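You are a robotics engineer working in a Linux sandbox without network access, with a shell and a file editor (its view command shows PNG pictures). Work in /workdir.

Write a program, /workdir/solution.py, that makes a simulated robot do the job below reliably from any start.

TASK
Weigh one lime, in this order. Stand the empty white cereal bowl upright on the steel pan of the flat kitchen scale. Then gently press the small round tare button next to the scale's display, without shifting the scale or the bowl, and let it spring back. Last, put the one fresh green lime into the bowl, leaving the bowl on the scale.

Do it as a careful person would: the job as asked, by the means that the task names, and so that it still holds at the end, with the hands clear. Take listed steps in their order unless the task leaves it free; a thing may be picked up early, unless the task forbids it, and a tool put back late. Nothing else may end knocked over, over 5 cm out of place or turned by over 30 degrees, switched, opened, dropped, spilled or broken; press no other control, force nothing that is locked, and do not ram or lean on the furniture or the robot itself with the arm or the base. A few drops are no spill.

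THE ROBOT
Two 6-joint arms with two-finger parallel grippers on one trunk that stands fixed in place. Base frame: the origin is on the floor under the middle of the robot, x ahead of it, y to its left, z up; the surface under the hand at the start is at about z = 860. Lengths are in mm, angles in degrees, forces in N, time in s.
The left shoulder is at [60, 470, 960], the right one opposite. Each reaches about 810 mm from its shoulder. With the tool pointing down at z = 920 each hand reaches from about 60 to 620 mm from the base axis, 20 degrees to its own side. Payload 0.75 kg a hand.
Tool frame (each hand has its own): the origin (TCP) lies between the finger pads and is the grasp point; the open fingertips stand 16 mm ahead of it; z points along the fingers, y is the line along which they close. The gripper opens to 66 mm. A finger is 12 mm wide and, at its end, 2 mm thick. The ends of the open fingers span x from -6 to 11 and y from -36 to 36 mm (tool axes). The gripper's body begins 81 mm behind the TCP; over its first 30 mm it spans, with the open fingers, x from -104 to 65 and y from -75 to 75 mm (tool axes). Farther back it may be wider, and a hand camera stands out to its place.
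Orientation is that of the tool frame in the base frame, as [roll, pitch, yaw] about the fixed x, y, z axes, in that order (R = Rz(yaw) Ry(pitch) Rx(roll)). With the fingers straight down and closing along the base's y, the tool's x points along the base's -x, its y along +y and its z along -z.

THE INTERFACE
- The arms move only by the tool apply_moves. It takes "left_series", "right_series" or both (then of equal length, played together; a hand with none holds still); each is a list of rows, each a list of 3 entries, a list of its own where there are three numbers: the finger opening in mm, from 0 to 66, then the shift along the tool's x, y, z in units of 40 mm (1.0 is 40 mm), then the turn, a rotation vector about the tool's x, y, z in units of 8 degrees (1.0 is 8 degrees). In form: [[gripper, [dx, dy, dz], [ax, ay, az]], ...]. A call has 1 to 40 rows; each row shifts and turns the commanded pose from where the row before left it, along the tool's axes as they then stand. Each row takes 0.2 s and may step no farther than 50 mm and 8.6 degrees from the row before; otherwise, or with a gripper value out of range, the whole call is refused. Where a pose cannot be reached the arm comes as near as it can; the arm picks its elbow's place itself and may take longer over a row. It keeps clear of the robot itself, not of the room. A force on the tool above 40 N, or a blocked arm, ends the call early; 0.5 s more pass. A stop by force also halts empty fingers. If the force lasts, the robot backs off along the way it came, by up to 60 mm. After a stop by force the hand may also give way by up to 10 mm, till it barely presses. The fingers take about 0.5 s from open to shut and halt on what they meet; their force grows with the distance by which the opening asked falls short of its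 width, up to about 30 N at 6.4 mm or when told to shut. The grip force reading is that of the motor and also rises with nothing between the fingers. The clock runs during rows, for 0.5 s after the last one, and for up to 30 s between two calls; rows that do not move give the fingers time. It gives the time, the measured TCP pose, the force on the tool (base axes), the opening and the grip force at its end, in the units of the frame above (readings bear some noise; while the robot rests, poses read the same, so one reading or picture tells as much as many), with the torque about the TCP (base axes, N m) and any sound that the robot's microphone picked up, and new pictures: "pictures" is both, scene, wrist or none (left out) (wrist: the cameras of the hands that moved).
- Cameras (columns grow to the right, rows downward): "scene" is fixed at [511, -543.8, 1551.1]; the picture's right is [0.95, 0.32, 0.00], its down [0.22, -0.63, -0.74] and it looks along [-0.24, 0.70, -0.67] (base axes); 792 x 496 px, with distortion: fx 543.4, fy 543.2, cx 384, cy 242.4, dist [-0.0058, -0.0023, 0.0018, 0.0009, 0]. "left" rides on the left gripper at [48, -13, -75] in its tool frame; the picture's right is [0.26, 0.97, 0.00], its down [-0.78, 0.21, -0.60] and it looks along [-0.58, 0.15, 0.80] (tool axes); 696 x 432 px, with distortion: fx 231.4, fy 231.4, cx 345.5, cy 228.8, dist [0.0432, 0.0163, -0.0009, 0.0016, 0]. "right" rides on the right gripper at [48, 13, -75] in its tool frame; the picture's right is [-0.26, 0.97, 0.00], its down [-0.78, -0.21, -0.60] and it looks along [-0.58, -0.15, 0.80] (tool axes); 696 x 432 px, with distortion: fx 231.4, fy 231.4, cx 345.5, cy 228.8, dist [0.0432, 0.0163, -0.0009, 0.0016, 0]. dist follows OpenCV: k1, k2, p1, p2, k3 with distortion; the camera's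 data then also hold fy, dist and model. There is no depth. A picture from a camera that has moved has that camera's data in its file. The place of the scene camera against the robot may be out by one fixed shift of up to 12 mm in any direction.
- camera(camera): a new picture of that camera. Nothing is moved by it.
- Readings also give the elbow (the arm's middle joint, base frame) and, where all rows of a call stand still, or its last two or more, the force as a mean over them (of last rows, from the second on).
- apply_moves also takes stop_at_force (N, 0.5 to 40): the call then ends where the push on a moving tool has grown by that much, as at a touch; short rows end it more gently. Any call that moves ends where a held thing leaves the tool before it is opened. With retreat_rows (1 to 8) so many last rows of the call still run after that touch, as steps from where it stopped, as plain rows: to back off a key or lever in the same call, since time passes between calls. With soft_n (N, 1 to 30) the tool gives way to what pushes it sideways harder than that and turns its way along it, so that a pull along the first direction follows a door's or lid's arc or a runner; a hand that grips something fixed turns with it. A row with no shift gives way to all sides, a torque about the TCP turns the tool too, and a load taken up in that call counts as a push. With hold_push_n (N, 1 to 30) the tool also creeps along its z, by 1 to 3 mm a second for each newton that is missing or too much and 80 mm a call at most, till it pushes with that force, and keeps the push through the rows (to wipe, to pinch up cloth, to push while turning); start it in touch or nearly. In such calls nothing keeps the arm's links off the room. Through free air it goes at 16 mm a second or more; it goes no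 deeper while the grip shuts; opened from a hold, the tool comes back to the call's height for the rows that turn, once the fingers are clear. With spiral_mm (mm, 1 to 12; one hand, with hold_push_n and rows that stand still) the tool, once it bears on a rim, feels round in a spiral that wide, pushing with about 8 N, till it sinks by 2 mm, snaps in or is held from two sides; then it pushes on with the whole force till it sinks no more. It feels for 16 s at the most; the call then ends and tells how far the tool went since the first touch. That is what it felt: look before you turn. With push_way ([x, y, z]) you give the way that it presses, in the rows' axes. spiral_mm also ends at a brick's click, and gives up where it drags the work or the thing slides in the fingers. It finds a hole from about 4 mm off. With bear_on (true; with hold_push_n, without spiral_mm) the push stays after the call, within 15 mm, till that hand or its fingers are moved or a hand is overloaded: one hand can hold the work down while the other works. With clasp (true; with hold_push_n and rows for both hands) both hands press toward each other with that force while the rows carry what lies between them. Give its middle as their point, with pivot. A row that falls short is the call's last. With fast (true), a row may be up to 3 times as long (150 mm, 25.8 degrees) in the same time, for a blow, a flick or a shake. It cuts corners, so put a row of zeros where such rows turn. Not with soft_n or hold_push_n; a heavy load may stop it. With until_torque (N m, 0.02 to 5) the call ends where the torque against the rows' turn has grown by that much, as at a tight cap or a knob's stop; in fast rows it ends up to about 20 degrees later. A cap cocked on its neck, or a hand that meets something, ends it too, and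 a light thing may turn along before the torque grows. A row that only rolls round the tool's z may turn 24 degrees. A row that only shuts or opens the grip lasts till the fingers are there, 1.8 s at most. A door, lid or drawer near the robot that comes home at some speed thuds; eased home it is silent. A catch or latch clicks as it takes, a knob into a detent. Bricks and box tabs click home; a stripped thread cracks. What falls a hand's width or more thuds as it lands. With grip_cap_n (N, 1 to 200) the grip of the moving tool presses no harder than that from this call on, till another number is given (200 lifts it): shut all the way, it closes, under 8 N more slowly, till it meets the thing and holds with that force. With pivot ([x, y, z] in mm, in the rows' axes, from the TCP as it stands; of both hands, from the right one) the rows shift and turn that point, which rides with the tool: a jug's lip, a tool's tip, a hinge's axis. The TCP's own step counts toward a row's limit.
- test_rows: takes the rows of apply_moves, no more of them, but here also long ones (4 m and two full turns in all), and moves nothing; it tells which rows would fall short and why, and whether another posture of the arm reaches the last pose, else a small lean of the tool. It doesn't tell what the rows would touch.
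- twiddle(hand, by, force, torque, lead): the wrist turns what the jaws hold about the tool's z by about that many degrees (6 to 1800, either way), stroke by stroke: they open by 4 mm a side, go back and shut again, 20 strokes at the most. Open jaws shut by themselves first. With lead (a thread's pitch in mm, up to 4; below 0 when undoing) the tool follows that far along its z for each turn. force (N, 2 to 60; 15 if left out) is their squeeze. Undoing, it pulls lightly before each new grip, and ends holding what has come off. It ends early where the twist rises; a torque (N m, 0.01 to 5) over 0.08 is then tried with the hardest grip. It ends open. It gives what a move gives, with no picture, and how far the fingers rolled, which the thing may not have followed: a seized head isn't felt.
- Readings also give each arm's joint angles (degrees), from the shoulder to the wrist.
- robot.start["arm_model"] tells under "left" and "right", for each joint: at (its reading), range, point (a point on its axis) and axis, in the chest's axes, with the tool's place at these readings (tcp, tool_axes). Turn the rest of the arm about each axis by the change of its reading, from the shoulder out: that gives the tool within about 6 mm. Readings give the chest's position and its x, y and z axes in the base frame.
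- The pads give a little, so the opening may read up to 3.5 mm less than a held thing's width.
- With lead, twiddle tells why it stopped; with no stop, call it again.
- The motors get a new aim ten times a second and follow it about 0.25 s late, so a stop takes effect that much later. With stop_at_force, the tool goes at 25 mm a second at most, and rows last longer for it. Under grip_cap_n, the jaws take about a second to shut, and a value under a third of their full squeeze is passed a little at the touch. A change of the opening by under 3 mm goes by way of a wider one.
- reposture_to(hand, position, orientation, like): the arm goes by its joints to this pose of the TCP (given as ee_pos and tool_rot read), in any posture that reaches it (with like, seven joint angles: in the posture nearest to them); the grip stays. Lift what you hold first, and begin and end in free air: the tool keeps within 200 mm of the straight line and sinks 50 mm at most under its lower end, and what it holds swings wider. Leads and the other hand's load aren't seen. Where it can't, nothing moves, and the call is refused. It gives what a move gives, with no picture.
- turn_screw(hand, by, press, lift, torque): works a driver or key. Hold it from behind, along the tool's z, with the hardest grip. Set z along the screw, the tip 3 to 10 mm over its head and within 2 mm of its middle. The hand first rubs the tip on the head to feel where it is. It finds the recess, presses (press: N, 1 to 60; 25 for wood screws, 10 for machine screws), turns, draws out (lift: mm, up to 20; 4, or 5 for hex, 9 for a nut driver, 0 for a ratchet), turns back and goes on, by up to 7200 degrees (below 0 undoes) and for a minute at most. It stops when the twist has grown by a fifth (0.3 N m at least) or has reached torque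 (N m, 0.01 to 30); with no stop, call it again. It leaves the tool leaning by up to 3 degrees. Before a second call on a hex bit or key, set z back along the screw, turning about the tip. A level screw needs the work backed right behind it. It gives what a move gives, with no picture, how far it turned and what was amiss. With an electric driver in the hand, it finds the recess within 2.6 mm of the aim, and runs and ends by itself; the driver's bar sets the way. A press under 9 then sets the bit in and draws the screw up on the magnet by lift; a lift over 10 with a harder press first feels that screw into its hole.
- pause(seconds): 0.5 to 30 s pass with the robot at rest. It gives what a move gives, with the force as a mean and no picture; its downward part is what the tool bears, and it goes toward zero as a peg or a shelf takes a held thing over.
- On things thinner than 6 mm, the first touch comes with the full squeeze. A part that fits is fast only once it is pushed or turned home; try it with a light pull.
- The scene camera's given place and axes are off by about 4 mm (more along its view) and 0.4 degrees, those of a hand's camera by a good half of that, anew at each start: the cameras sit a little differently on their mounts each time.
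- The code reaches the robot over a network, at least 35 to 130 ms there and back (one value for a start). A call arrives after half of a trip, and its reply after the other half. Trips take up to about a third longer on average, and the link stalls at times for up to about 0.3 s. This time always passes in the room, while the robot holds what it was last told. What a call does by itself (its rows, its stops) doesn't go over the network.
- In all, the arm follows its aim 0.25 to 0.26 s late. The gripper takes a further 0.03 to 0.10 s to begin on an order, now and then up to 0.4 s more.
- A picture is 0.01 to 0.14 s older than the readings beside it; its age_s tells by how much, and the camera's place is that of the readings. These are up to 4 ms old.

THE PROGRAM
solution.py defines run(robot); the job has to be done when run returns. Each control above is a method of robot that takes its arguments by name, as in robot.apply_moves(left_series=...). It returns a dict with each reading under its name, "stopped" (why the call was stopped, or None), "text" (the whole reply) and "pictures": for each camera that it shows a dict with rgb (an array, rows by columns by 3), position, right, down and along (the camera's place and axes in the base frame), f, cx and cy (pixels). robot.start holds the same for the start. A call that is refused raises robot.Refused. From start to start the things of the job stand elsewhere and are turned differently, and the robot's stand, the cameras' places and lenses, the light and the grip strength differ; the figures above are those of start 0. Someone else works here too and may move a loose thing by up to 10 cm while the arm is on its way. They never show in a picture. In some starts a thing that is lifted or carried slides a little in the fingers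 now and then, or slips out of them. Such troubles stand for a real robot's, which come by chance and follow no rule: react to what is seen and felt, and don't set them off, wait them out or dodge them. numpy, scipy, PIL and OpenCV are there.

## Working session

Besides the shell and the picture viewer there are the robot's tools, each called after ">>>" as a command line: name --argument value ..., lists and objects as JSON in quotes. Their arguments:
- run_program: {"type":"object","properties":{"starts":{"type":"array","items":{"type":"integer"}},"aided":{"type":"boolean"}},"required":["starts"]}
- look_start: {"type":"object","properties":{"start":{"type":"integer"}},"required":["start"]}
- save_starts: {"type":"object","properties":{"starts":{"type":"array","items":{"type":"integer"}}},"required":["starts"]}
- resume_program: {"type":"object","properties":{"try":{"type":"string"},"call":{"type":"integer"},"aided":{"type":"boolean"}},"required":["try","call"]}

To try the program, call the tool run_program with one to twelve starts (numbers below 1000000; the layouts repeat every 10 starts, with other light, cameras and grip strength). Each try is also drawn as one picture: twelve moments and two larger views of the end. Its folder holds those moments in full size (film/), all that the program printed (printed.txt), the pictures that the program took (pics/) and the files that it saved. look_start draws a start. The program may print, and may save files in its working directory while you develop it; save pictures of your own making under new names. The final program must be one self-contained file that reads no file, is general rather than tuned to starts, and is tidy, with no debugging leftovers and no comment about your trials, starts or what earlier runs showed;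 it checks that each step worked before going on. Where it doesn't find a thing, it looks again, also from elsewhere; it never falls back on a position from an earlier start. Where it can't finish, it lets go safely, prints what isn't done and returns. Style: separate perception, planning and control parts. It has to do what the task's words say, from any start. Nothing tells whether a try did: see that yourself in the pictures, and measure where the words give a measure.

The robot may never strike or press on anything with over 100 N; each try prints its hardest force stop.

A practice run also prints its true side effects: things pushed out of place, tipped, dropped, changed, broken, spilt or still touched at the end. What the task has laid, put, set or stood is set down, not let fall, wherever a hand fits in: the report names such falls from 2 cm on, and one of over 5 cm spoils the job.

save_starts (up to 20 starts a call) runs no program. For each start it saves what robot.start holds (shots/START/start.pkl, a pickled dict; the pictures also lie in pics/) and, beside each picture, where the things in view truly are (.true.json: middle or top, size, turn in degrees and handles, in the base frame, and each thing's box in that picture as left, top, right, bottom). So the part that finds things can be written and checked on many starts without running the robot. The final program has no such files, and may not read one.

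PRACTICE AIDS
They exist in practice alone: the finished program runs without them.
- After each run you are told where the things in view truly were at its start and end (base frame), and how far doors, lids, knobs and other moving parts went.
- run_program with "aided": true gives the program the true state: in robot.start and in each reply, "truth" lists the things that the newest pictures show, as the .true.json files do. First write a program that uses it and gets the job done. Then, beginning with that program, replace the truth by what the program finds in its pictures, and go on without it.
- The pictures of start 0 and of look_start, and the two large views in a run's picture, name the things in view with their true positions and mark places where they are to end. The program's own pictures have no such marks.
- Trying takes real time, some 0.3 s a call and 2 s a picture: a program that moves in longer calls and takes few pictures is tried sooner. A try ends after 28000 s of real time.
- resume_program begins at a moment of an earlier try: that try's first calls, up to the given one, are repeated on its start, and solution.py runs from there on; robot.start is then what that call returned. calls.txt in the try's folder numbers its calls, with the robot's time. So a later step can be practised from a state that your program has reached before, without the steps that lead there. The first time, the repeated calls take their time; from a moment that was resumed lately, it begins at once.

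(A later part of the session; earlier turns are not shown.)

View /tmp/w.png

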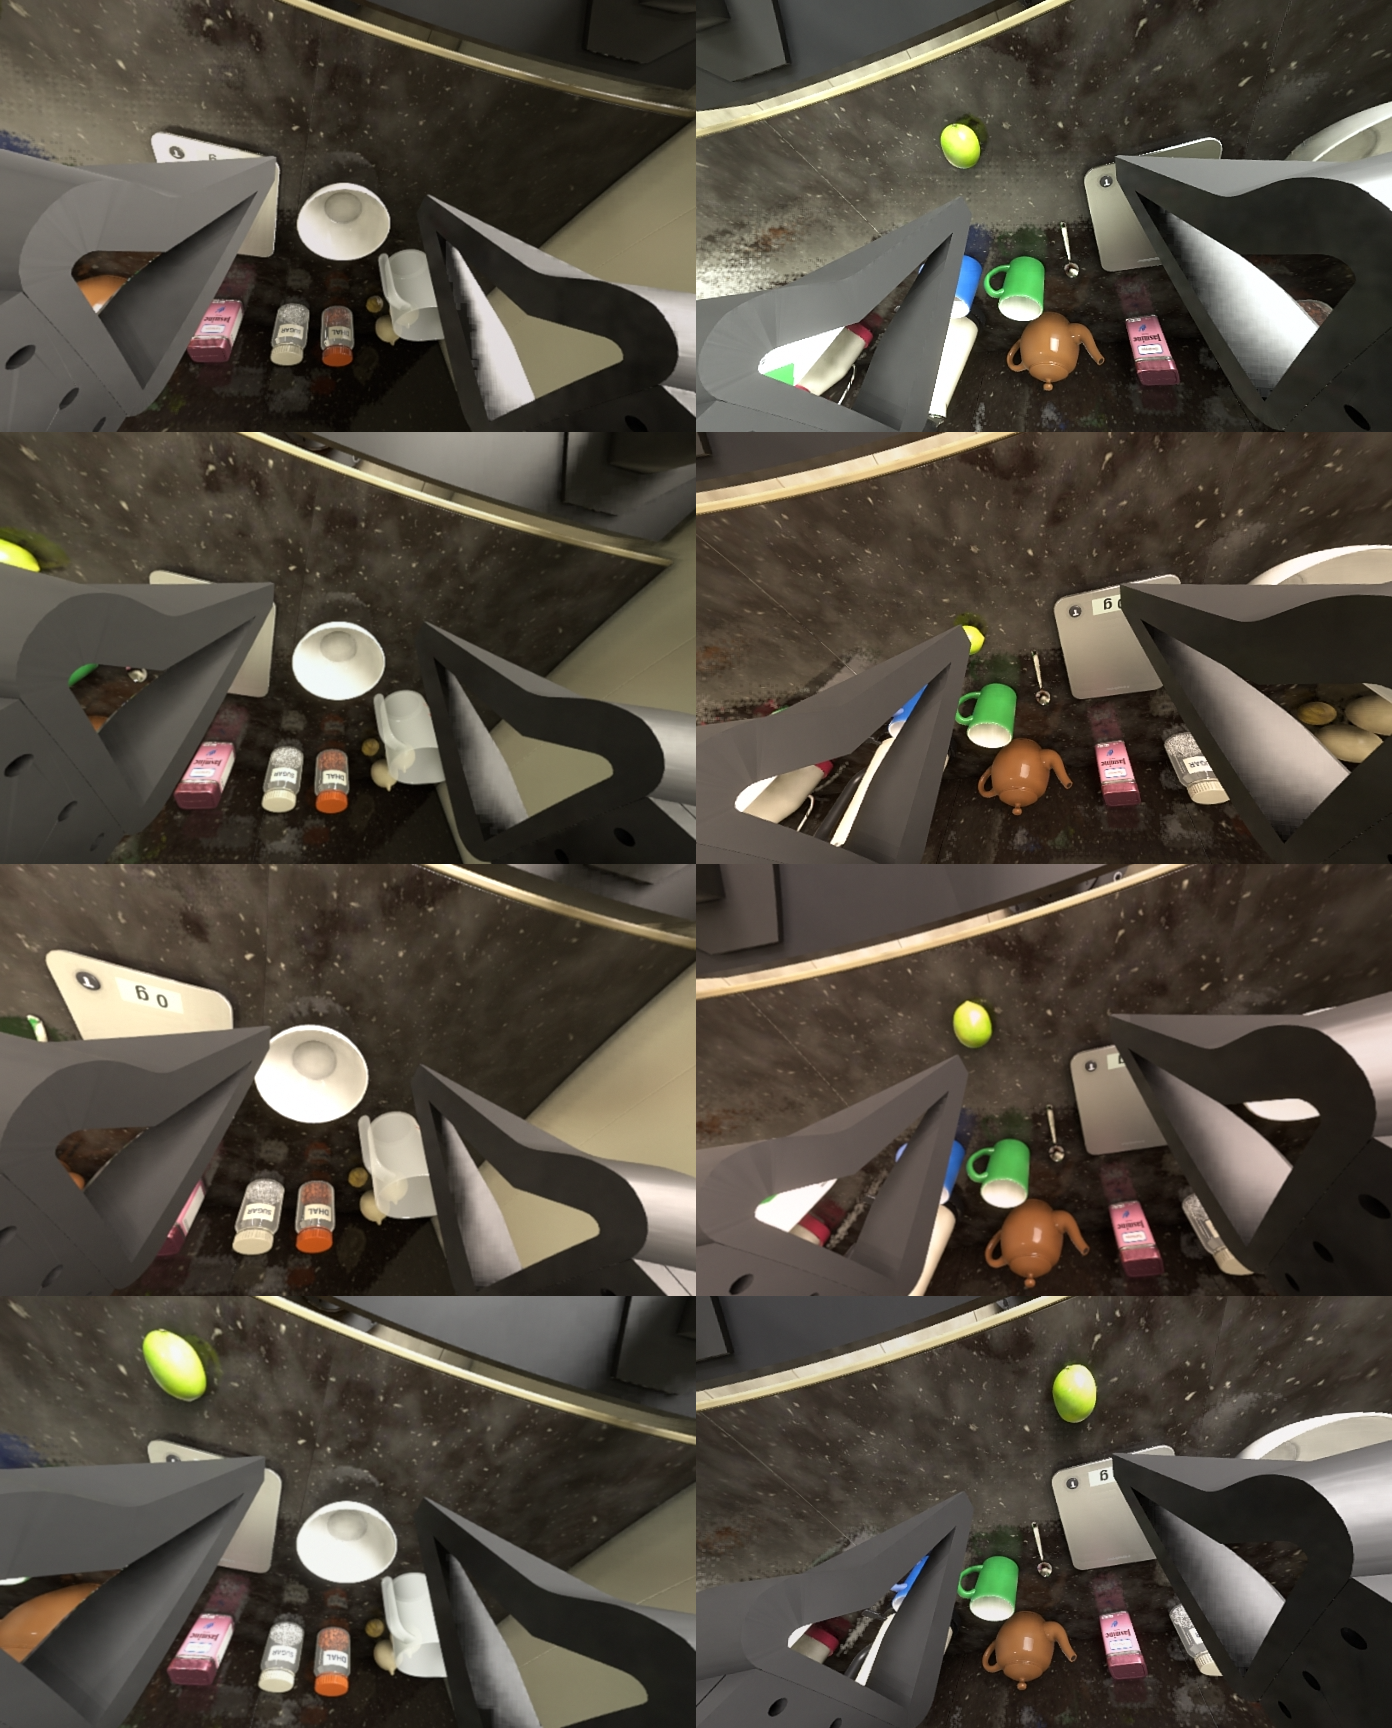

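```bash
mkdir -p /workdir/dev && cd /workdir && cat > dev/base.py <<'EOF'
import numpy as np, pickle, math, os
from scipy.spatial.transform import Rotation as Rot
LOG=[]
def rpy(r): return Rot.from_euler('xyz', r, degrees=True).as_matrix()
def down(yaw, tilt_y=0, tilt_x=0):
    return Rot.from_euler('z',yaw,degrees=True).as_matrix()@np.diag([-1.,1,-1])@Rot.from_euler('y',tilt_y,degrees=True).as_matrix()@Rot.from_euler('x',tilt_x,degrees=True).as_matrix()
class Arm:
    def __init__(s, robot, side):
        s.r=robot; s.side=side; s.last=robot.start
        s.p,s.R=s.meas(); s.g=s.last[side+'_gripper_width']; s.g=min(66,max(0,s.g))
    def meas(s):
        return np.array(s.last[s.side+'_ee_pos'],float), rpy(s.last[s.side+'_tool_rot'])
    def go(s,p=None,R=None,g=None,step=30,rstep=7,hold=0,tag='',**kw):
        p=s.p if p is None else np.array(p,float); R=s.R if R is None else R
        g=s.g if g is None else g
        rv=Rot.from_matrix(s.R.T@R).as_rotvec(degrees=True)
        n=max(1,math.ceil(np.linalg.norm(p-s.p)/step),math.ceil(np.linalg.norm(rv)/rstep))
        rows=[];Rc=s.R
        for i in range(n):
            rows.append([float(g),(Rc.T@(p-s.p)/n/40).tolist(),(rv/n/8).tolist()])
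            Rc=Rc@Rot.from_rotvec(rv/n,degrees=True).as_matrix()
        rows+=[[float(g),[0,0,0],[0,0,0]]]*hold
        s.last=s.r.apply_moves(**{s.side+'_series':rows},**kw)
        s.p,s.R,s.g=p,R,g
        mp,mR=s.meas()
        L=s.last
        print(tag,s.side,'t',L['t'],'cmd',p.round(1),'meas-cmd',(mp-p).round(1),'rot',Rot.from_matrix(mR@R.T).as_rotvec(degrees=True).round(1),'F',L[s.side+'_ft_force'],'w',L[s.side+'_gripper_width'],L[s.side+'_grasp_force'],'stop',L['stopped'])
        LOG.append(dict(tag=tag,side=s.side,cmd=(p,R,g),reply=L))
        return L
def save():
    pickle.dump(LOG,open('log.pkl','wb'))
def truth(r): return {t['name']:t for t in r['truth']}
EOF
cat dev/base.py > solution.py; cat >> solution.py <<'EOF'
def run(robot):
    print(os.getcwd(), os.path.exists('/workdir/dev/base.py'))
    print(robot.start['truth'])
    T=truth(robot.start)
    b=np.array(T['cereal bowl']['centre']); s=np.array(T['kitchen scale']['centre']); bt=np.array(T['kitchen scale tare button']['centre']); l=np.array(T['lime']['centre'])
    L=Arm(robot,'left'); R=Arm(robot,'right')
    for i in range(3): r=L.go(tag='still')
    print(r['text'])
    R.go([280,-250,1115],down(0),tag='away')
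    L.go([b[0]-60,b[1],1060],down(0),pictures='wrist',tag='bowl high')
    L.go([b[0]-75,b[1],980],down(90),pictures='both',tag='bowl low')
    L.go([b[0],b[1]+72,980],down(0),pictures='both',tag='bowl low2')
    L.go([s[0],s[1]+72,1020],down(0),pictures='both',tag='scale')
    L.go([s[0]-40,s[1],1020],down(0),pictures='wrist',tag='scale')
    L.go([s[0]-40,s[1],1020],down(0),g=0,pictures='wrist',tag='scale shut')
    L.go([bt[0],bt[1],950],down(0),g=0,pictures='both',tag='button')
    L.go([300,250,1100],down(0),g=66,tag='away')
    R.go([bt[0],bt[1],1020],down(28),g=0,pictures='wrist',tag='button')
    R.go([bt[0],bt[1],950],down(28),g=0,pictures='both',tag='button')
    for k in range(4): R.go(R.p+[1.5,0,0],tag='small x')
    for k in range(4): R.go(R.p+[0,1.5,0],tag='small y')
    for k in range(4): R.go(R.p+[0,0,-1.5],tag='small z')
    for k in range(4): R.go(R.p+[0,0,1.5],tag='small z')
    R.go([bt[0],bt[1],1020],down(28),g=66,tag='up')
    R.go([l[0],l[1],1000],down(0),pictures='wrist',tag='lime')
    r=R.go([l[0],l[1],950],down(0),pictures='both',tag='lime')
    print(r['text']); print(r['truth'])
    print(robot.test_rows(right_series=[[66,[-10,0,0],[0,0,0]]]))
    save()
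EOF
```

```text
(no output)
```

>>> run_program --starts '[0]' --aided true

```text
start 0: the program ran to its end; ended at 42 s after 34 calls; force stops 0; side effects: none; picture: runs/002_start0/film.png
truly, at the start (base frame, mm): cereal bowl middle [490.0, 230.0, 894.0], turned -90.0 degrees; kitchen scale pan top [548.0, 30.0, 878.0], turned -90.0 degrees; kitchen scale tare button middle [444.0, -25.0, 879.0], slid to -0.0 (shut 0.0, open 2.0); lime middle [423.0, -167.0, 883.0], turned -149.0 degrees; kitchen scale middle [530.0, 30.0, 869.0], turned -90.0 degrees; teaspoon middle [580.0, -110.0, 867.0], turned -5.0 degrees; mug middle [600.0, -220.0, 907.0], turned -130.0 degrees; measuring jug middle [610.0, 400.0, 932.0], turned -120.0 degrees
truly, at the end (base frame, mm): cereal bowl middle [530.0, 189.0, 894.0], turned -93.0 degrees; kitchen scale pan top [548.0, 30.0, 878.0], turned -90.0 degrees; kitchen scale tare button middle [444.0, -25.0, 879.0], slid to -0.0 (shut 0.0, open 2.0); lime middle [423.0, -167.0, 883.0], turned -149.0 degrees; mug middle [600.0, -220.0, 907.0], turned -130.0 degrees; mug middle [560.0, -340.0, 907.0], turned -160.0 degrees; teaspoon middle [580.0, -110.0, 867.0], turned -5.0 degrees; kitchen scale middle [530.0, 30.0, 869.0], turned -90.0 degrees; measuring jug middle [610.0, 400.0, 932.0], turned -120.0 degrees; teapot lid middle [821.0, -213.0, 989.0], turned -75.0 degrees; teapot middle [820.0, -210.0, 919.0], turned -75.0 degrees
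truly, parts that move: kitchen scale tare button slides from 0 (shut) to 2 (open) mm: -0 at the start, -0 to -0 on the way, -0 at the end
.0]]}, {'name': 'teapot lid', 'centre': [821.0, -213.0, 989.0], 'size': [86.0, 86.0, 40.0], 'yaw': -75.0, 'tilt': 0, 'foot_top_z': [969.0, 1009.0], 'handles': [[821.0, -213.0, 1005.0]]}, {'name': 'teapot', 'centre': [820.0, -210.0, 919.0], 'size': [253.0, 140.0, 119.0], 'yaw': -75.0, 'tilt': 0, 'foot_top_z': [860.0, 979.0], 'handles': [[851.0, -327.0, 928.0]]}]
{'stopped': None, 'text': 'right hand would fall short: row 1 (row 1: the arm is stretched; short by 209.0 mm and 0.0 degrees; no clear posture reaches the last pose from here)', 'right hand would fall short': 'row 1 (row 1: the arm is stretched; short by 209.0 mm and 0.0 degrees; no clear posture reaches the last pose from here)', 'truth': [{'name': 'cereal bowl', 'centre': [530.0, 189.0, 894.0], 'size': [150.0, 148.0, 68.0], 'yaw': -93.0, 'tilt': 0, 'foot_top_z': [860.0, 928.0]}, {'name': 'kitchen scale pan', 'top': [548.0, 30.0, 878.0], 'size': [146.0, 140.0], 'yaw': -90.0}, {'name': 'kitchen scale tare button', 'centre': [444.0, -25.0, 879.0], 'handles': [[444.0, -25.0, 881.0]], 'moves': 'slides', 'axis': [0.0, 0.0, -1.0], 'now': -0.0, 'shut_open': [0.0, 2.0]}, {'name': 'lime', 'centre': [423.0, -167.0, 883.0], 'size': [59.0, 48.0, 46.0], 'yaw': -149.0, 'tilt': 0, 'foot_top_z': [860.0, 906.0]}, {'name': 'mug', 'centre': [600.0, -220.0, 907.0], 'size': [116.0, 78.0, 95.0], 'yaw': -130.0, 'tilt': 0, 'foot_top_z': [860.0, 955.0], 'handles': [[566.0, -261.0, 915.0]]}, {'name': 'mug', 'centre': [560.0, -340.0, 907.0], 'size': [116.0, 78.0, 95.0], 'yaw': -160.0, 'tilt': 0, 'foot_top_z': [860.0, 955.0], 'handles': [[510.0, -358.0, 915.0]]}, {'name': 'teaspoon', 'centre': [580.0, -110.0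, 867.0], 'size': [140.0, 29.0, 14.0], 'yaw': -5.0, 'tilt': 0, 'foot_top_z': [860.0, 874.0], 'handles': [[561.0, -108.0, 867.0]]}, {'name': 'kitchen scale', 'centre': [530.0, 30.0, 869.0], 'size': [170.0, 220.0, 18.0], 'yaw': -90.0, 'tilt': 0, 'foot_top_z': [860.0, 878.0]}, {'name': 'measuring jug', 'centre': [610.0, 400.0, 932.0], 'size': [173.0, 120.0, 145.0], 'yaw': -120.0, 'tilt': 0, 'foot_top_z': [860.0, 1005.0], 'handles': [[570.0, 330.0, 940.0]]}, {'name': 'teapot lid', 'centre': [821.0, -213.0, 989.0], 'size': [86.0, 86.0, 40.0], 'yaw': -75.0, 'tilt': 0, 'foot_top_z': [969.0, 1009.0], 'handles': [[821.0, -213.0, 1005.0]]}, {'name': 'teapot', 'centre': [820.0, -210.0, 919.0], 'size': [253.0, 140.0, 119.0], 'yaw': -75.0, 'tilt': 0, 'foot_top_z': [860.0, 979.0], 'handles': [[851.0, -327.0, 928.0]]}], 'pictures': {}}
```

```bash
cd /workdir; ls runs/002_start0 runs/002_start0/pics; cut -c1-230 runs/002_start0/printed.txt; head -5 runs/002_start0/calls.txt | cut -c1-300
```

```text
runs/002_start0:
calls.txt
film
film.png
log.pkl
pics
printed.txt
solution.py

runs/002_start0/pics:
000_left.json
000_left.png
000_right.json
000_right.png
000_scene.json
000_scene.png
005_left.json
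005_left.png
007_left.json
007_left.png
007_scene.json
007_scene.png
008_left.json
008_left.png
008_scene.json
008_scene.png
009_left.json
009_left.png
009_scene.json
009_scene.png
010_left.json
010_left.png
011_left.json
011_left.png
012_left.json
012_left.png
012_scene.json
012_scene.png
014_right.json
014_right.png
016_right.json
016_right.png
016_scene.json
016_scene.png
036_right.json
036_right.png
037_right.json
037_right.png
037_scene.json
037_scene.png
/workdir/runs/002_start0 True
[{'name': 'cereal bowl', 'centre': [490.0, 230.0, 894.0], 'size': [150.0, 148.0, 68.0], 'yaw': -90.0, 'tilt': 0, 'foot_top_z': [860.0, 928.0]}, {'name': 'kitchen scale pan', 'top': [548.0, 30.0, 878.0], 'size': [146.0, 140.0], 'ya
still left t 0.8 cmd [ 289.7  204.8 1115.1] meas-cmd [0. 0. 0.] rot [0. 0. 0.] F [0.9, -0.6, 1.9] w 66.0 0.0 stop None
still left t 1.6 cmd [ 289.7  204.8 1115.1] meas-cmd [0.1 0.  0. ] rot [0. 0. 0.] F [1.8, -1.2, 2.2] w 66.0 0.1 stop None
still left t 2.5 cmd [ 289.7  204.8 1115.1] meas-cmd [0.1 0.  0. ] rot [0. 0. 0.] F [2.1, -0.9, 1.0] w 66.0 0.1 stop None
t: 2.5
left_ee_pos: [289.8, 204.8, 1115.1]
left_tool_rot: [179.6, -0.3, 179.9]
left_ft_force: [2.1, -0.9, 1.0]
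left_mean force: [1.25, -1.04, 1.31]
left_torque: [0.08, 0.16, 0.02]
left_gripper_width: 66.0
left_grasp_force: 0.1
left_joint angles: [49.1, -0.3, 0.0, 79.9, 0.0, 101.0, 49.0]
left_elbow: [99.0, 423.7, 1259.9]
right_ee_pos: [284.7, -56.8, 1112.8]
right_tool_rot: [-179.2, -0.4, -179.9]
right_ft_force: [3.5, 4.1, 4.5]
right_mean force: [3.01, 5.06, 4.15]
right_torque: [-0.11, 0.08, 0.0]
right_gripper_width: 65.9
right_grasp_force: 0.1
right_joint angles: [61.5, 29.2, 0.0, 37.3, 0.0, 114.5, 61.4]
right_elbow: [154.8, -295.9, 1194.9]
left joints allow a turn about the tool's z of: [220.0, -120.0]
chest position: [0.0, 0.1, 959.9]
chest axes: [[1.0, 0.0, 0.0], [0.0, 1.0, 0.0], [0.0, 0.0, 1.0]]
away right t 4.6 cmd [ 280. -250. 1115.] meas-cmd [ 1.8  2.1 -2.3] rot [ 0.   0.6 -0.1] F [9.2, 10.4, 9.8] w 65.9 0.1 stop None
bowl high left t 6.4 cmd [ 430.  230. 1060.] meas-cmd [-4.4  0.4  1.5] rot [-0.2  0.4  0.2] F [-14.1, 8.0, -6.7] w 66.0 0.0 stop None
bowl low left t 9.6 cmd [415. 230. 980.] meas-cmd [ 1.   0.2 -7.8] rot [ 0.5  1.2 -0.3] F [12.8, -8.1, 3.7] w 66.0 0.1 stop None
bowl low2 left t 12.8 cmd [490. 302. 980.] meas-cmd [-2.7 -1.2 -0.3] rot [-0.6 -0.   0.2] F [-15.7, 5.8, -4.8] w 66.0 0.1 stop None
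scale left t 14.8 cmd [ 530.  102. 1020.] meas-cmd [-11.4  59.9 -11.2] rot [-0.3  0.2  0.1] F [-8.5, 6.1, -0.9] w 66.0 0.1 stop None
scale left t 15.6 cmd [ 490.   30. 1020.] meas-cmd [ 18.3 116.1 -21.5] rot [0.2 0.9 0.1] F [8.0, -6.1, 1.9] w 66.0 0.0 stop None
scale shut left t 16.8 cmd [ 490.   30. 1020.] meas-cmd [ 17.8 114.8 -29.3] rot [ 0.8  1.4 -0. ] F [16.4, -11.9, 3.3] w 0.5 23.8 stop None
button left t 18.2 cmd [444. -25. 950.] meas-cmd [ 16.1 115.9 -28.6] rot [ 1.1  1.4 -0. ] F [22.1, -20.1, 1.8] w 0.5 23.2 stop None
away left t 21.3 cmd [ 300.  250. 1100.] meas-cmd [ 20.4 111.3 -17. ] rot [-0.2  0.4 -0.1] F [10.1, -3.9, 5.0] w 66.2 0.1 stop None
button right t 23.8 cmd [ 444.  -25. 1020.] meas-cmd [-27.4 -40.7  12.6] rot [-0.2  0.6 -5.5] F [3.5, 3.5, 0.7] w 0.0 23.4 stop None
button right t 25.1 cmd [444. -25. 950.] meas-cmd [-28.7 -40.2  10.4] rot [-0.1  0.5 -5.4] F [12.0, 12.3, 4.0] w 0.0 23.1 stop None
small x right t 25.9 cmd [445.5 -25.  950. ] meas-cmd [-31.  -40.1  10.4] rot [-0.3  0.6 -5.1] F [-12.7, -14.9, -7.6] w 0.0 24.3 stop None
small x right t 26.7 cmd [447. -25. 950.] meas-cmd [-31.8 -39.4  13.3] rot [-0.1  0.4 -5. ] F [-16.5, -16.3, -9.4] w 0.0 23.4 stop None
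small x right t 27.5 cmd [448.5 -25.  950. ] meas-cmd [-32.5 -39.4  15.5] rot [ 0.1  0.4 -4.9] F [-17.7, -19.3, -7.9] w 0.0 22.8 stop None
small x right t 28.3 cmd [450. -25. 950.] meas-cmd [-32.7 -39.9  17.4] rot [ 0.2  0.2 -4.9] F [-18.6, -20.6, -7.4] w 0.0 23.5 stop None
small y right t 29.1 cmd [450.  -23.5 950. ] meas-cmd [-31.3 -40.3  19.7] rot [ 0.4 -0.  -4.9] F [-20.9, -23.4, -8.8] w 0.0 23.2 stop None
small y right t 29.9 cmd [450. -22. 950.] meas-cmd [-30.7 -40.9  19.9] rot [ 0.4 -0.  -4.9] F [-21.6, -23.8, -9.9] w 0.0 23.7 stop None
small y right t 30.7 cmd [450.  -20.5 950. ] meas-cmd [-30.3 -42.   20.1] rot [ 0.4  0.1 -4.9] F [-21.2, -24.6, -9.0] w 0.0 23.4 stop None
small y right t 31.5 cmd [450. -19. 950.] meas-cmd [-29.3 -42.2  20.1] rot [ 0.4  0.1 -4.9] F [-20.9, -24.5, -7.9] w 0.0 23.3 stop None
small z right t 32.3 cmd [450.  -19.  948.5] meas-cmd [-29.5 -42.3  20.5] rot [ 0.3  0.1 -4.9] F [-17.9, -21.6, -6.6] w 0.0 23.3 stop None
small z right t 33.1 cmd [450. -19. 947.] meas-cmd [-29.2 -42.   21.9] rot [ 0.4  0.1 -4.9] F [-10.0, -12.0, -1.5] w 0.0 23.2 stop None
small z right t 33.9 cmd [450.  -19.  945.5] meas-cmd [-28.2 -41.   22.7] rot [ 0.6 -0.1 -4.9] F [-3.5, -5.3, 1.9] w 0.0 23.9 stop None
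small z right t 34.6 cmd [450. -19. 944.] meas-cmd [-27.6 -40.3  23.7] rot [ 0.8 -0.3 -4.9] F [5.3, 5.3, 6.6] w 0.0 22.7 stop None
small z right t 35.4 cmd [450.  -19.  945.5] meas-cmd [-27.6 -40.2  22. ] rot [ 0.8 -0.3 -4.9] F [-6.5, -7.6, 0.3] w 0.0 23.1 stop None
small z right t 36.2 cmd [450. -19. 947.] meas-cmd [-28.5 -41.   20.4] rot [ 0.4 -0.  -4.9] F [-15.5, -18.7, -6.0] w 0.0 23.6 stop None
small z right t 37.0 cmd [450.  -19.  948.5] meas-cmd [-28.9 -41.3  19. ] rot [ 0.4  0.1 -4.9] F [-17.7, -19.2, -7.2] w 0.0 23.4 stop None
small z right t 37.8 cmd [450. -19. 950.] meas-cmd [-29.1 -41.4  19.2] rot [ 0.4  0.1 -4.9] F [-21.7, -24.5, -8.3] w 0.0 23.4 stop None
up right t 39.0 cmd [ 444.  -25. 1020.] meas-cmd [-27.6 -40.3  24.9] rot [ 1.2 -0.6 -4.8] F [-6.9, -8.7, -1.2] w 66.1 0.0 stop None
lime right t 40.8 cmd [ 423. -167. 1000.] meas-cmd [-41.7 -34.6   7.3] rot [-0.7  1.2 -4.2] F [13.6, 13.0, 4.3] w 66.1 0.2 stop None
lime right t 41.9 cmd [ 423. -167.  950.] meas-cmd [-41.  -36.2  22.3] rot [ 0.6 -0.2 -4.5] F [4.7, 4.9, 5.4] w 66.1 0.0 stop None
t: 41.9
left_ee_pos: [318.3, 364.3, 1083.2]
left_tool_rot: [-179.8, -0.4, -179.9]
left_ft_force: [5.2, -2.0, 1.5]
left_torque: [0.04, -0.04, 0.03]
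left_gripper_width: 66.2
left_grasp_force: 0.1
left_joint angles: [22.0, -14.8, 0.0, 101.4, 0.4, 93.8, 22.1]
left_elbow: [43.1, 477.0, 1263.7]
right_ee_pos: [382.0, -203.2, 972.3]
right_tool_rot: [179.4, 0.2, 175.5]
right_ft_force: [4.7, 4.9, 5.4]
right_torque: [-0.13, 0.18, -0.02]
right_gripper_width: 66.1
right_grasp_force: 0.0
right_joint angles: [39.4, 12.7, 0.0, 90.3, 0.4, 76.4, 43.8]
right_elbow: [156.3, -387.9, 1239.6]
right joints allow a turn about the tool's z of: [130.0, -210.0]
chest position: [0.0, 0.1, 959.9]
chest axes: [[1.0, 0.0, 0.0], [0.0, 1.0, 0.0], [0.0, 0.0, 1.0]]
[{'name': 'cereal bowl', 'centre': [530.0, 189.0, 894.0], 'size': [150.0, 148.0, 68.0], 'yaw': -93.0, 'tilt': 0, 'foot_top_z': [860.0, 928.0]}, {'name': 'kitchen scale pan', 'top': [548.0, 30.0, 878.0], 'size': [146.0, 140.0], 'ya
{'stopped': None, 'text': 'right hand would fall short: row 1 (row 1: the arm is stretched; short by 209.0 mm and 0.0 degrees; no clear posture reaches the last pose from here)', 'right hand would fall short': 'row 1 (row 1: the a
1 0.8 s apply_moves
2 1.6 s apply_moves
3 2.5 s apply_moves
4 4.6 s apply_moves
5 6.4 s apply_moves
```

View /workdir/runs/002_start0/film.png

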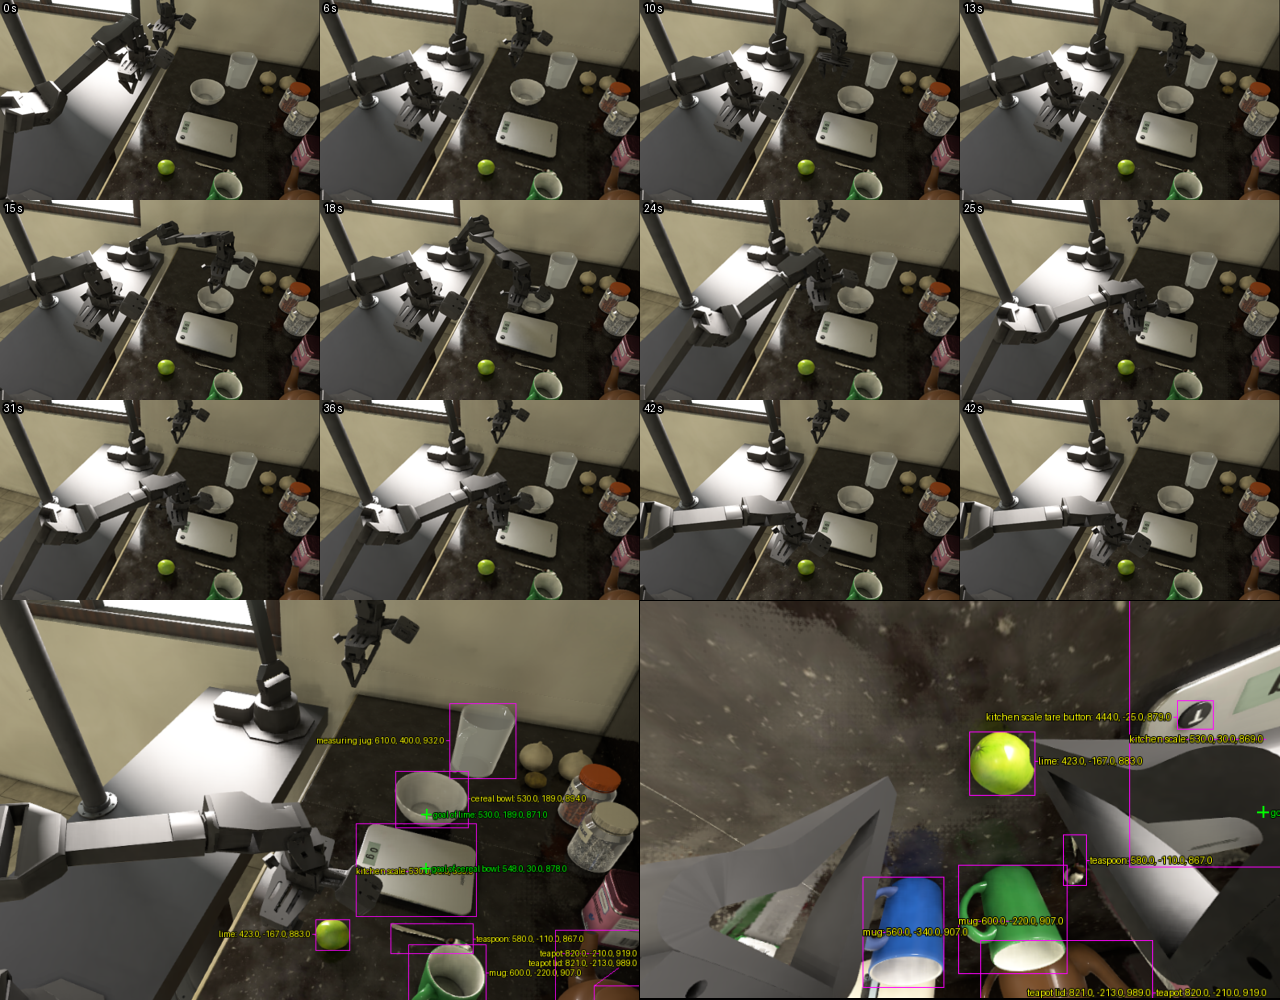

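```bash
cd /workdir; cat > dev/mont.py <<'EOF'
import sys,cv2,numpy as np
def mont(ims,cols=2,out='/tmp/m.png',scale=1):
    ims=[cv2.imread(i) if isinstance(i,str) else i for i in ims]
    if scale!=1: ims=[cv2.resize(i,None,fx=scale,fy=scale,interpolation=cv2.INTER_AREA if scale<1 else cv2.INTER_CUBIC) for i in ims]
    h=max(i.shape[0] for i in ims); w=max(i.shape[1] for i in ims)
    rows=(len(ims)+cols-1)//cols
    M=np.zeros((rows*h,cols*w,3),np.uint8)
    for k,i in enumerate(ims):
        if i.ndim==2: i=cv2.cvtColor(i,cv2.COLOR_GRAY2BGR)
        M[k//cols*h:k//cols*h+i.shape[0],k%cols*w:k%cols*w+i.shape[1]]=i
    cv2.imwrite(out,M)
if __name__=='__main__': mont(sys.argv[1:])
EOF
P=runs/002_start0/pics; python3 dev/mont.py $P/007_left.png $P/008_left.png $P/010_left.png $P/012_left.png $P/014_right.png $P/016_right.png
```

```text
(no output)
```

View /tmp/m.png

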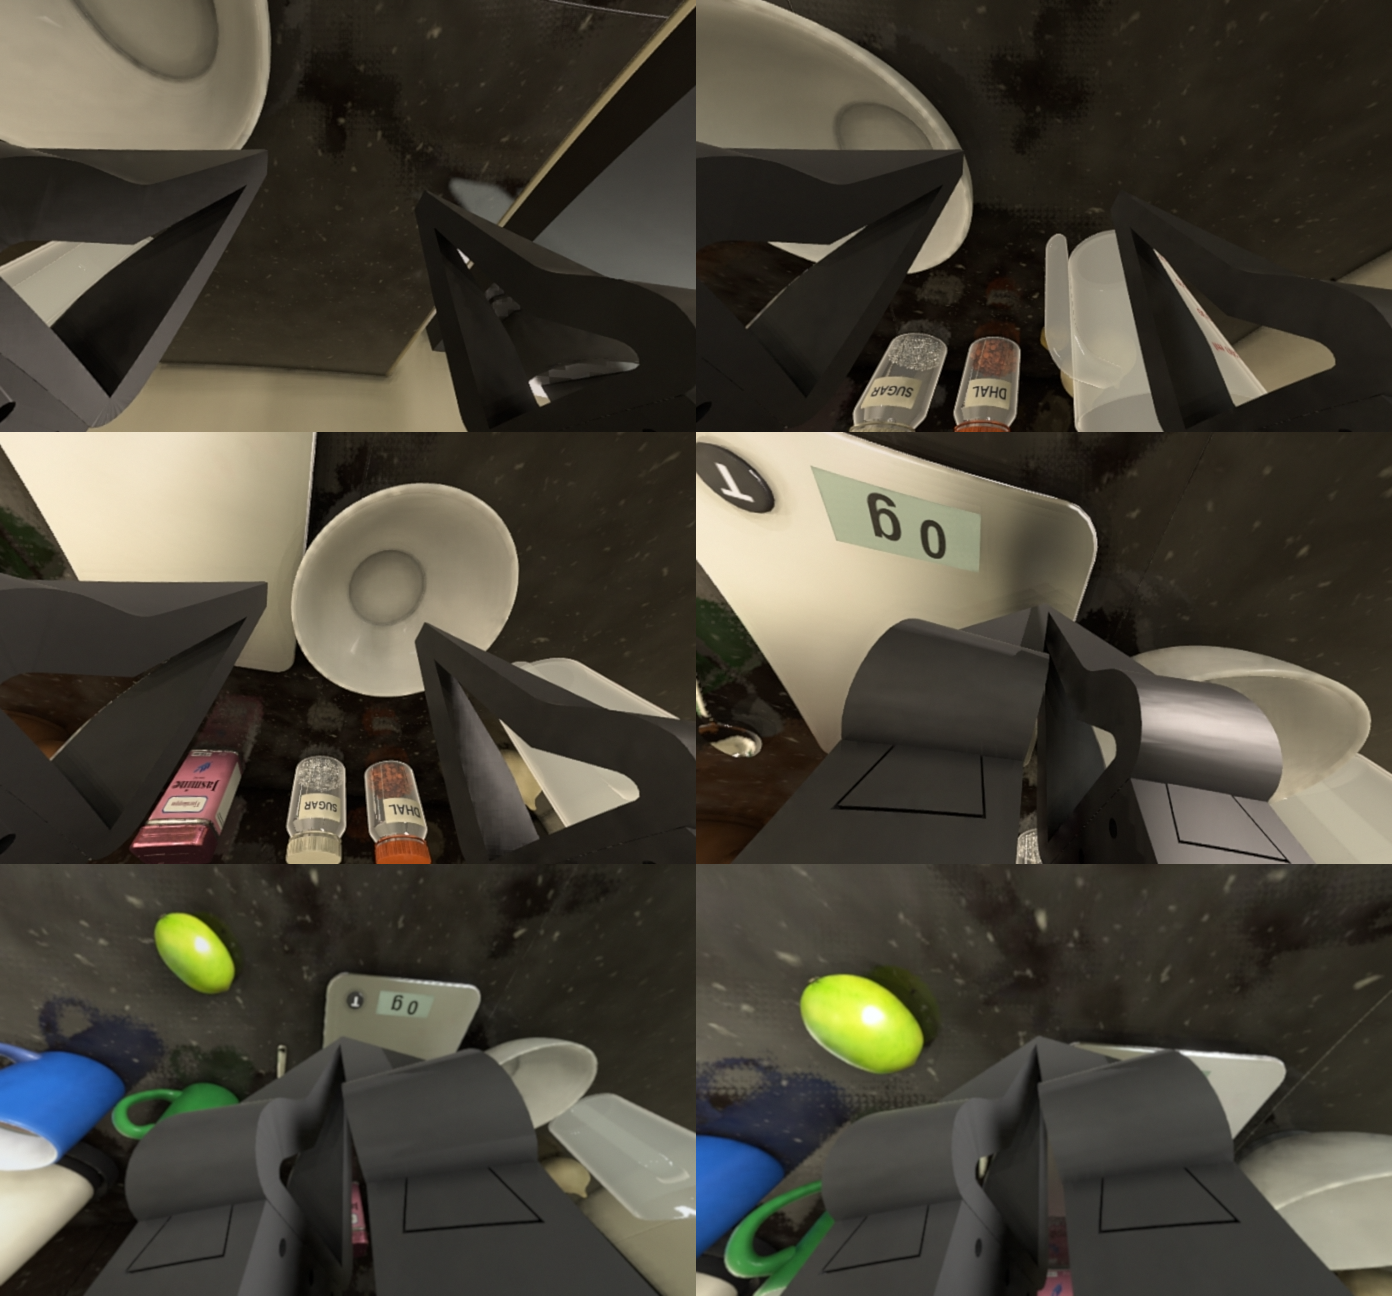

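```bash
cd /workdir; cat > dev/geo.py <<'EOF'
import numpy as np, cv2, pickle, json
from scipy.spatial.transform import Rotation as Rot
def rpy(r): return Rot.from_euler('xyz', r, degrees=True).as_matrix()
def camR(c):
    M=np.array([c['right'],c['down'],c['along']],float).T
    u,_,v=np.linalg.svd(M); return u@v
def proj(c,P,R=None,p=None):
    R=camR(c) if R is None else R; p=np.array(c['position']) if p is None else p
    q=(np.asarray(P,float)-p)@R
    x=q[...,0]/q[...,2]; y=q[...,1]/q[...,2]; k1,k2,p1,p2,k3=c['dist']; r=x*x+y*y
    s=1+k1*r+k2*r*r+k3*r**3
    return np.stack([c['f']*(x*s+2*p1*x*y+p2*(r+2*x*x))+c['cx'],c['fy']*(y*s+p1*(r+2*y*y)+2*p2*x*y)+c['cy']],-1)
def rect(c,cx,cy,z,half,res):
    a=np.arange(-half,half,res); X,Y=np.meshgrid(a,a,indexing='ij')
    uv=proj(c,np.stack([cx-X,cy-Y,np.full_like(X,z)],-1)).astype(np.float32)
    return cv2.remap(c['rgb'],uv[...,0],uv[...,1],cv2.INTER_CUBIC)
def start(i):
    d=pickle.load(open(f'/workdir/shots/{i}/start.pkl','rb')); T={}
    for c in ['scene','left','right']:
        for t in json.load(open(f'/workdir/shots/{i}/pics/000_{c}.true.json'))['things']: T[t['name']]=t
    return d,T
EOF
cd dev; python3 -c "
from geo import *; from mont import mont
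ims=[]
for i in [2,4,7,9]:
    d,T=start(i); s=T['kitchen scale']['centre']
    ims.append(rect(d['pictures']['scene'],s[0],s[1],878,130,0.4)[...,::-1])
mont(ims)
np.set_printoptions(suppress=True,precision=2,linewidth=200)
for i in range(0,12):
    d,T=start(i)
    for h in ['left','right']:
        c=d['pictures'][h]; R=rpy(d[h+'_tool_rot']); p=np.array(d[h+'_ee_pos'])
        tips=np.array([[11,-33,16],[11,33,16]])
        print(i,h,R.T@(c['position']-p),R.T@c['along'],c['cx'],c['cy'],c['dist'][:2],proj(c,tips@R.T+p).ravel())
"
```

```text
0 left [ 46.87 -12.36 -74.84] [-0.57  0.15  0.8 ] 345.5 228.8 [0.04 0.02] [270.43 150.32 425.97 189.95]
0 right [ 48.3   12.23 -75.34] [-0.58 -0.15  0.8 ] 345.5 228.8 [0.04 0.02] [267.89 191.9  421.71 153.05]
1 left [ 48.57 -12.3  -74.98] [-0.58  0.15  0.8 ] 345.5 228.8 [0.04 0.02] [270.11 153.81 424.02 192.72]
1 right [ 46.95  12.54 -75.44] [-0.58 -0.15  0.8 ] 345.5 228.8 [0.04 0.02] [265.37 188.69 420.21 149.26]
2 left [ 47.36 -11.85 -74.94] [-0.58  0.15  0.8 ] 345.5 228.8 [0.04 0.02] [269.25 150.73 424.66 189.81]
2 right [ 48.17  12.   -75.28] [-0.58 -0.15  0.8 ] 345.5 228.8 [0.04 0.02] [267.86 191.28 422.   151.97]
3 left [ 48.29 -12.78 -75.04] [-0.58  0.15  0.8 ] 345.5 228.8 [0.04 0.02] [271.12 153.17 425.1  191.87]
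3 right [ 47.    13.1  -74.91] [-0.58 -0.15  0.8 ] 345.5 228.8 [0.04 0.02] [263.82 189.6  418.99 150.06]
4 left [ 47.37 -11.89 -75.38] [-0.58  0.15  0.8 ] 345.5 228.8 [0.04 0.02] [269.58 149.84 424.34 189.28]
4 right [ 47.98  11.99 -75.02] [-0.58 -0.15  0.8 ] 345.5 228.8 [0.04 0.02] [267.44 191.01 422.17 151.84]
5 left [ 47.57 -11.73 -74.96] [-0.58  0.16  0.8 ] 345.5 228.8 [0.04 0.02] [267.75 150.85 423.01 190.11]
5 right [ 47.79  11.68 -75.4 ] [-0.58 -0.15  0.8 ] 345.5 228.8 [0.04 0.02] [267.24 190.53 421.7  151.46]
6 left [ 48.3 -13.  -75.1] [-0.58  0.15  0.8 ] 345.5 228.8 [0.04 0.02] [271.58 153.44 425.28 192.27]
6 right [ 47.45  13.19 -75.36] [-0.58 -0.15  0.8 ] 345.5 228.8 [0.04 0.02] [264.24 190.16 418.4  151.24]
7 left [ 48.32 -11.75 -75.07] [-0.58  0.15  0.8 ] 345.5 228.8 [0.04 0.02] [268.72 152.08 423.2  191.  ]
7 right [ 47.07  12.3  -75.09] [-0.58 -0.15  0.8 ] 345.5 228.8 [0.04 0.02] [265.65 188.9  420.97 149.04]
8 left [ 46.89 -12.19 -74.71] [-0.58  0.15  0.8 ] 345.5 228.8 [0.04 0.02] [269.75 149.66 425.76 189.07]
8 right [ 48.24  12.   -75.06] [-0.58 -0.15  0.8 ] 345.5 228.8 [0.04 0.02] [267.68 191.81 422.01 152.56]
9 left [ 46.9  -12.26 -75.13] [-0.58  0.15  0.8 ] 345.5 228.8 [0.04 0.02] [269.73 148.65 425.18 188.27]
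9 right [ 48.47  12.5  -75.08] [-0.58 -0.15  0.8 ] 345.5 228.8 [0.04 0.02] [266.36 192.3  420.22 153.27]
10 left [ 48.07 -12.13 -75.06] [-0.58  0.15  0.8 ] 345.5 228.8 [0.04 0.02] [269.68 152.4  424.09 191.37]
10 right [ 46.89  12.08 -75.21] [-0.58 -0.15  0.8 ] 345.5 228.8 [0.04 0.02] [265.93 188.88 421.29 149.16]
11 left [ 48.29 -12.82 -74.89] [-0.58  0.15  0.8 ] 345.5 228.8 [0.04 0.02] [271.3  153.43 425.47 192.04]
11 right [ 47.23  13.21 -75.21] [-0.58 -0.15  0.8 ] 345.5 228.8 [0.04 0.02] [263.77 190.03 418.24 150.63]
```

View /tmp/m.png

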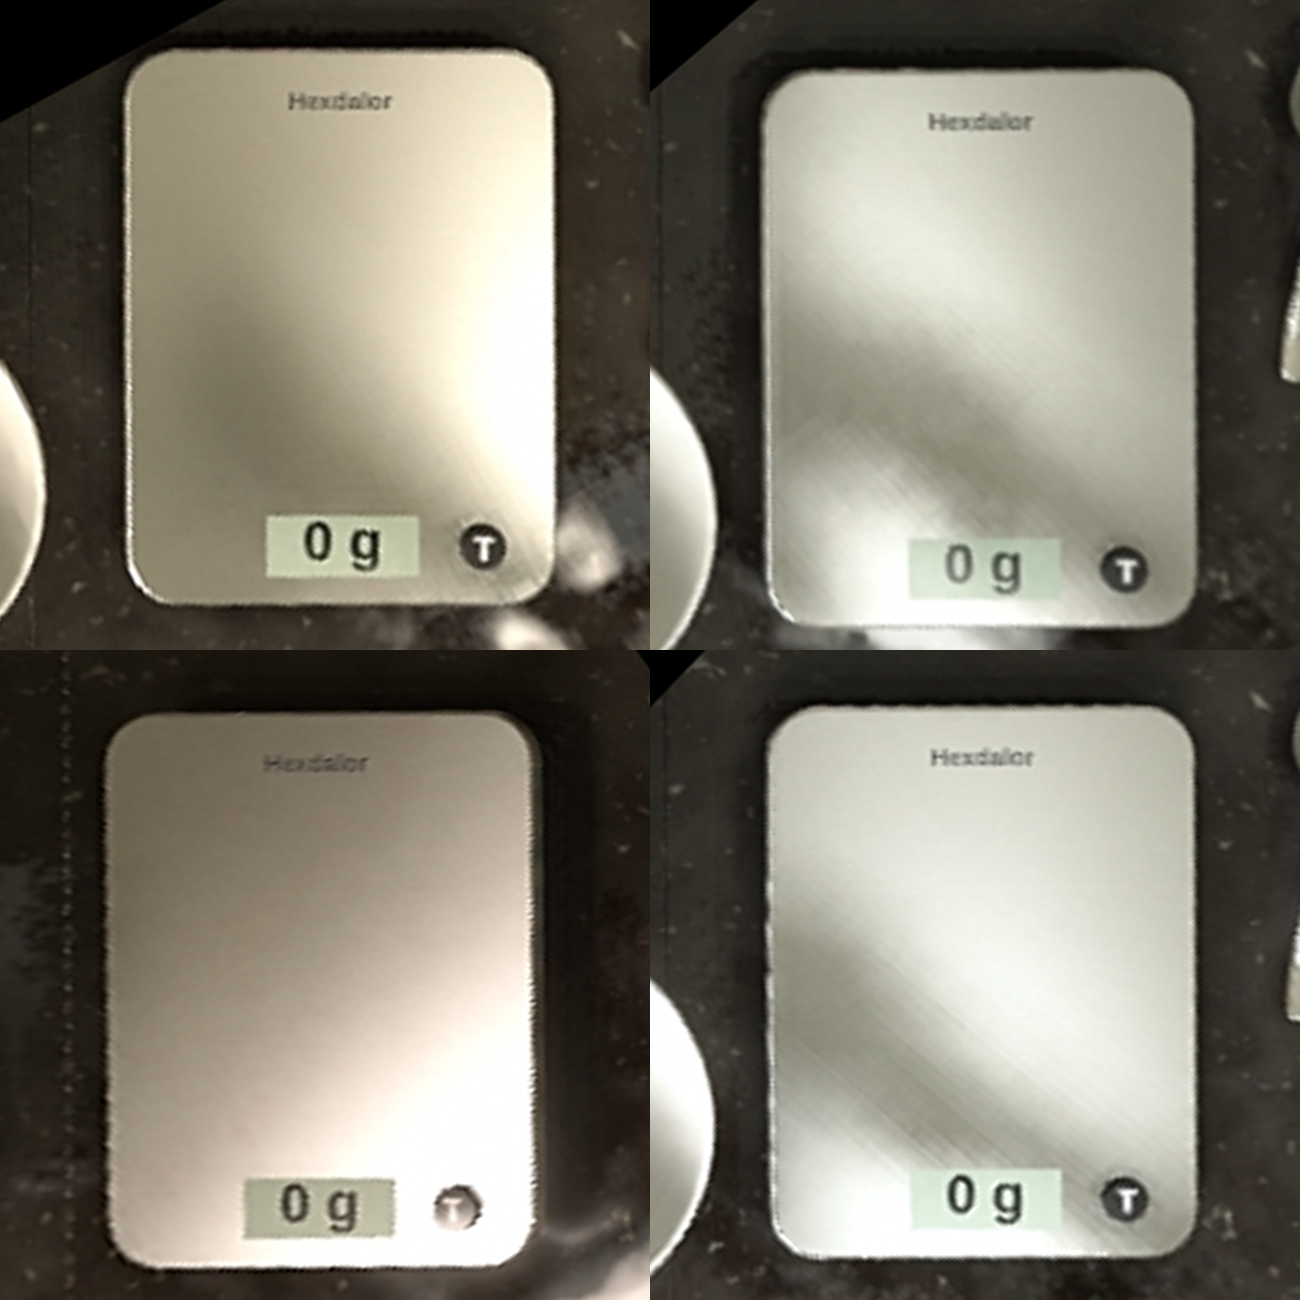

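```bash
cd /workdir && cat >> dev/base.py <<'EOF'
SH={'left':np.array([60,470,960.]),'right':np.array([60,-470,960.])}
def lean(side,p,l,spin=0):
    d=np.array(p[:2])-SH[side][:2]; az=math.degrees(math.atan2(d[1],d[0]))
    return Rot.from_euler('ZY',[az,-l],degrees=True).as_matrix()@np.diag([-1.,1,-1])@Rot.from_euler('z',spin,degrees=True).as_matrix()
def wristd(side,p,R): return np.linalg.norm(np.array(p)-200*R[:,2]-SH[side])
EOF
cat dev/base.py > solution.py; cat >> solution.py <<'EOF'
def run(robot):
    T=truth(robot.start)
    s=np.array(T['kitchen scale']['centre']); bt=np.array(T['kitchen scale tare button']['centre'])
    L=Arm(robot,'left'); R=Arm(robot,'right')
    R.go([250,-280,1115],down(0),tag='away')
    for A,home in ((L,[250,280,1115]),(R,[250,-280,1115])):
        u=bt-SH[A.side]; u[2]=0; u/=np.linalg.norm(u)
        for back,z,l,spin,g in [(120,1060,0,0,66),(90,1040,15,0,66),(60,1000,25,0,66),(90,1000,10,0,66),(20,980,25,40,66),(20,980,25,-40,66),(0,980,25,85 if A is R else -85,66),(50,960,35,0,66),(10,950,20,0,0),(0,925,20,0,0)]:
            p=bt-back*u; p[2]=z
            Rr=lean(A.side,p,l,spin)
            while wristd(A.side,p,Rr)>590: p=p-5*u
            A.go(p,Rr,g=g,pictures='wrist',tag=f'cal {wristd(A.side,p,Rr):.0f}',hold=1)
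        A.go(A.p+[0,0,80]-60*u,tag='up')
        A.go(home,down(0),g=66,tag='away')
    save()
EOF
```

```text
(no output)
```

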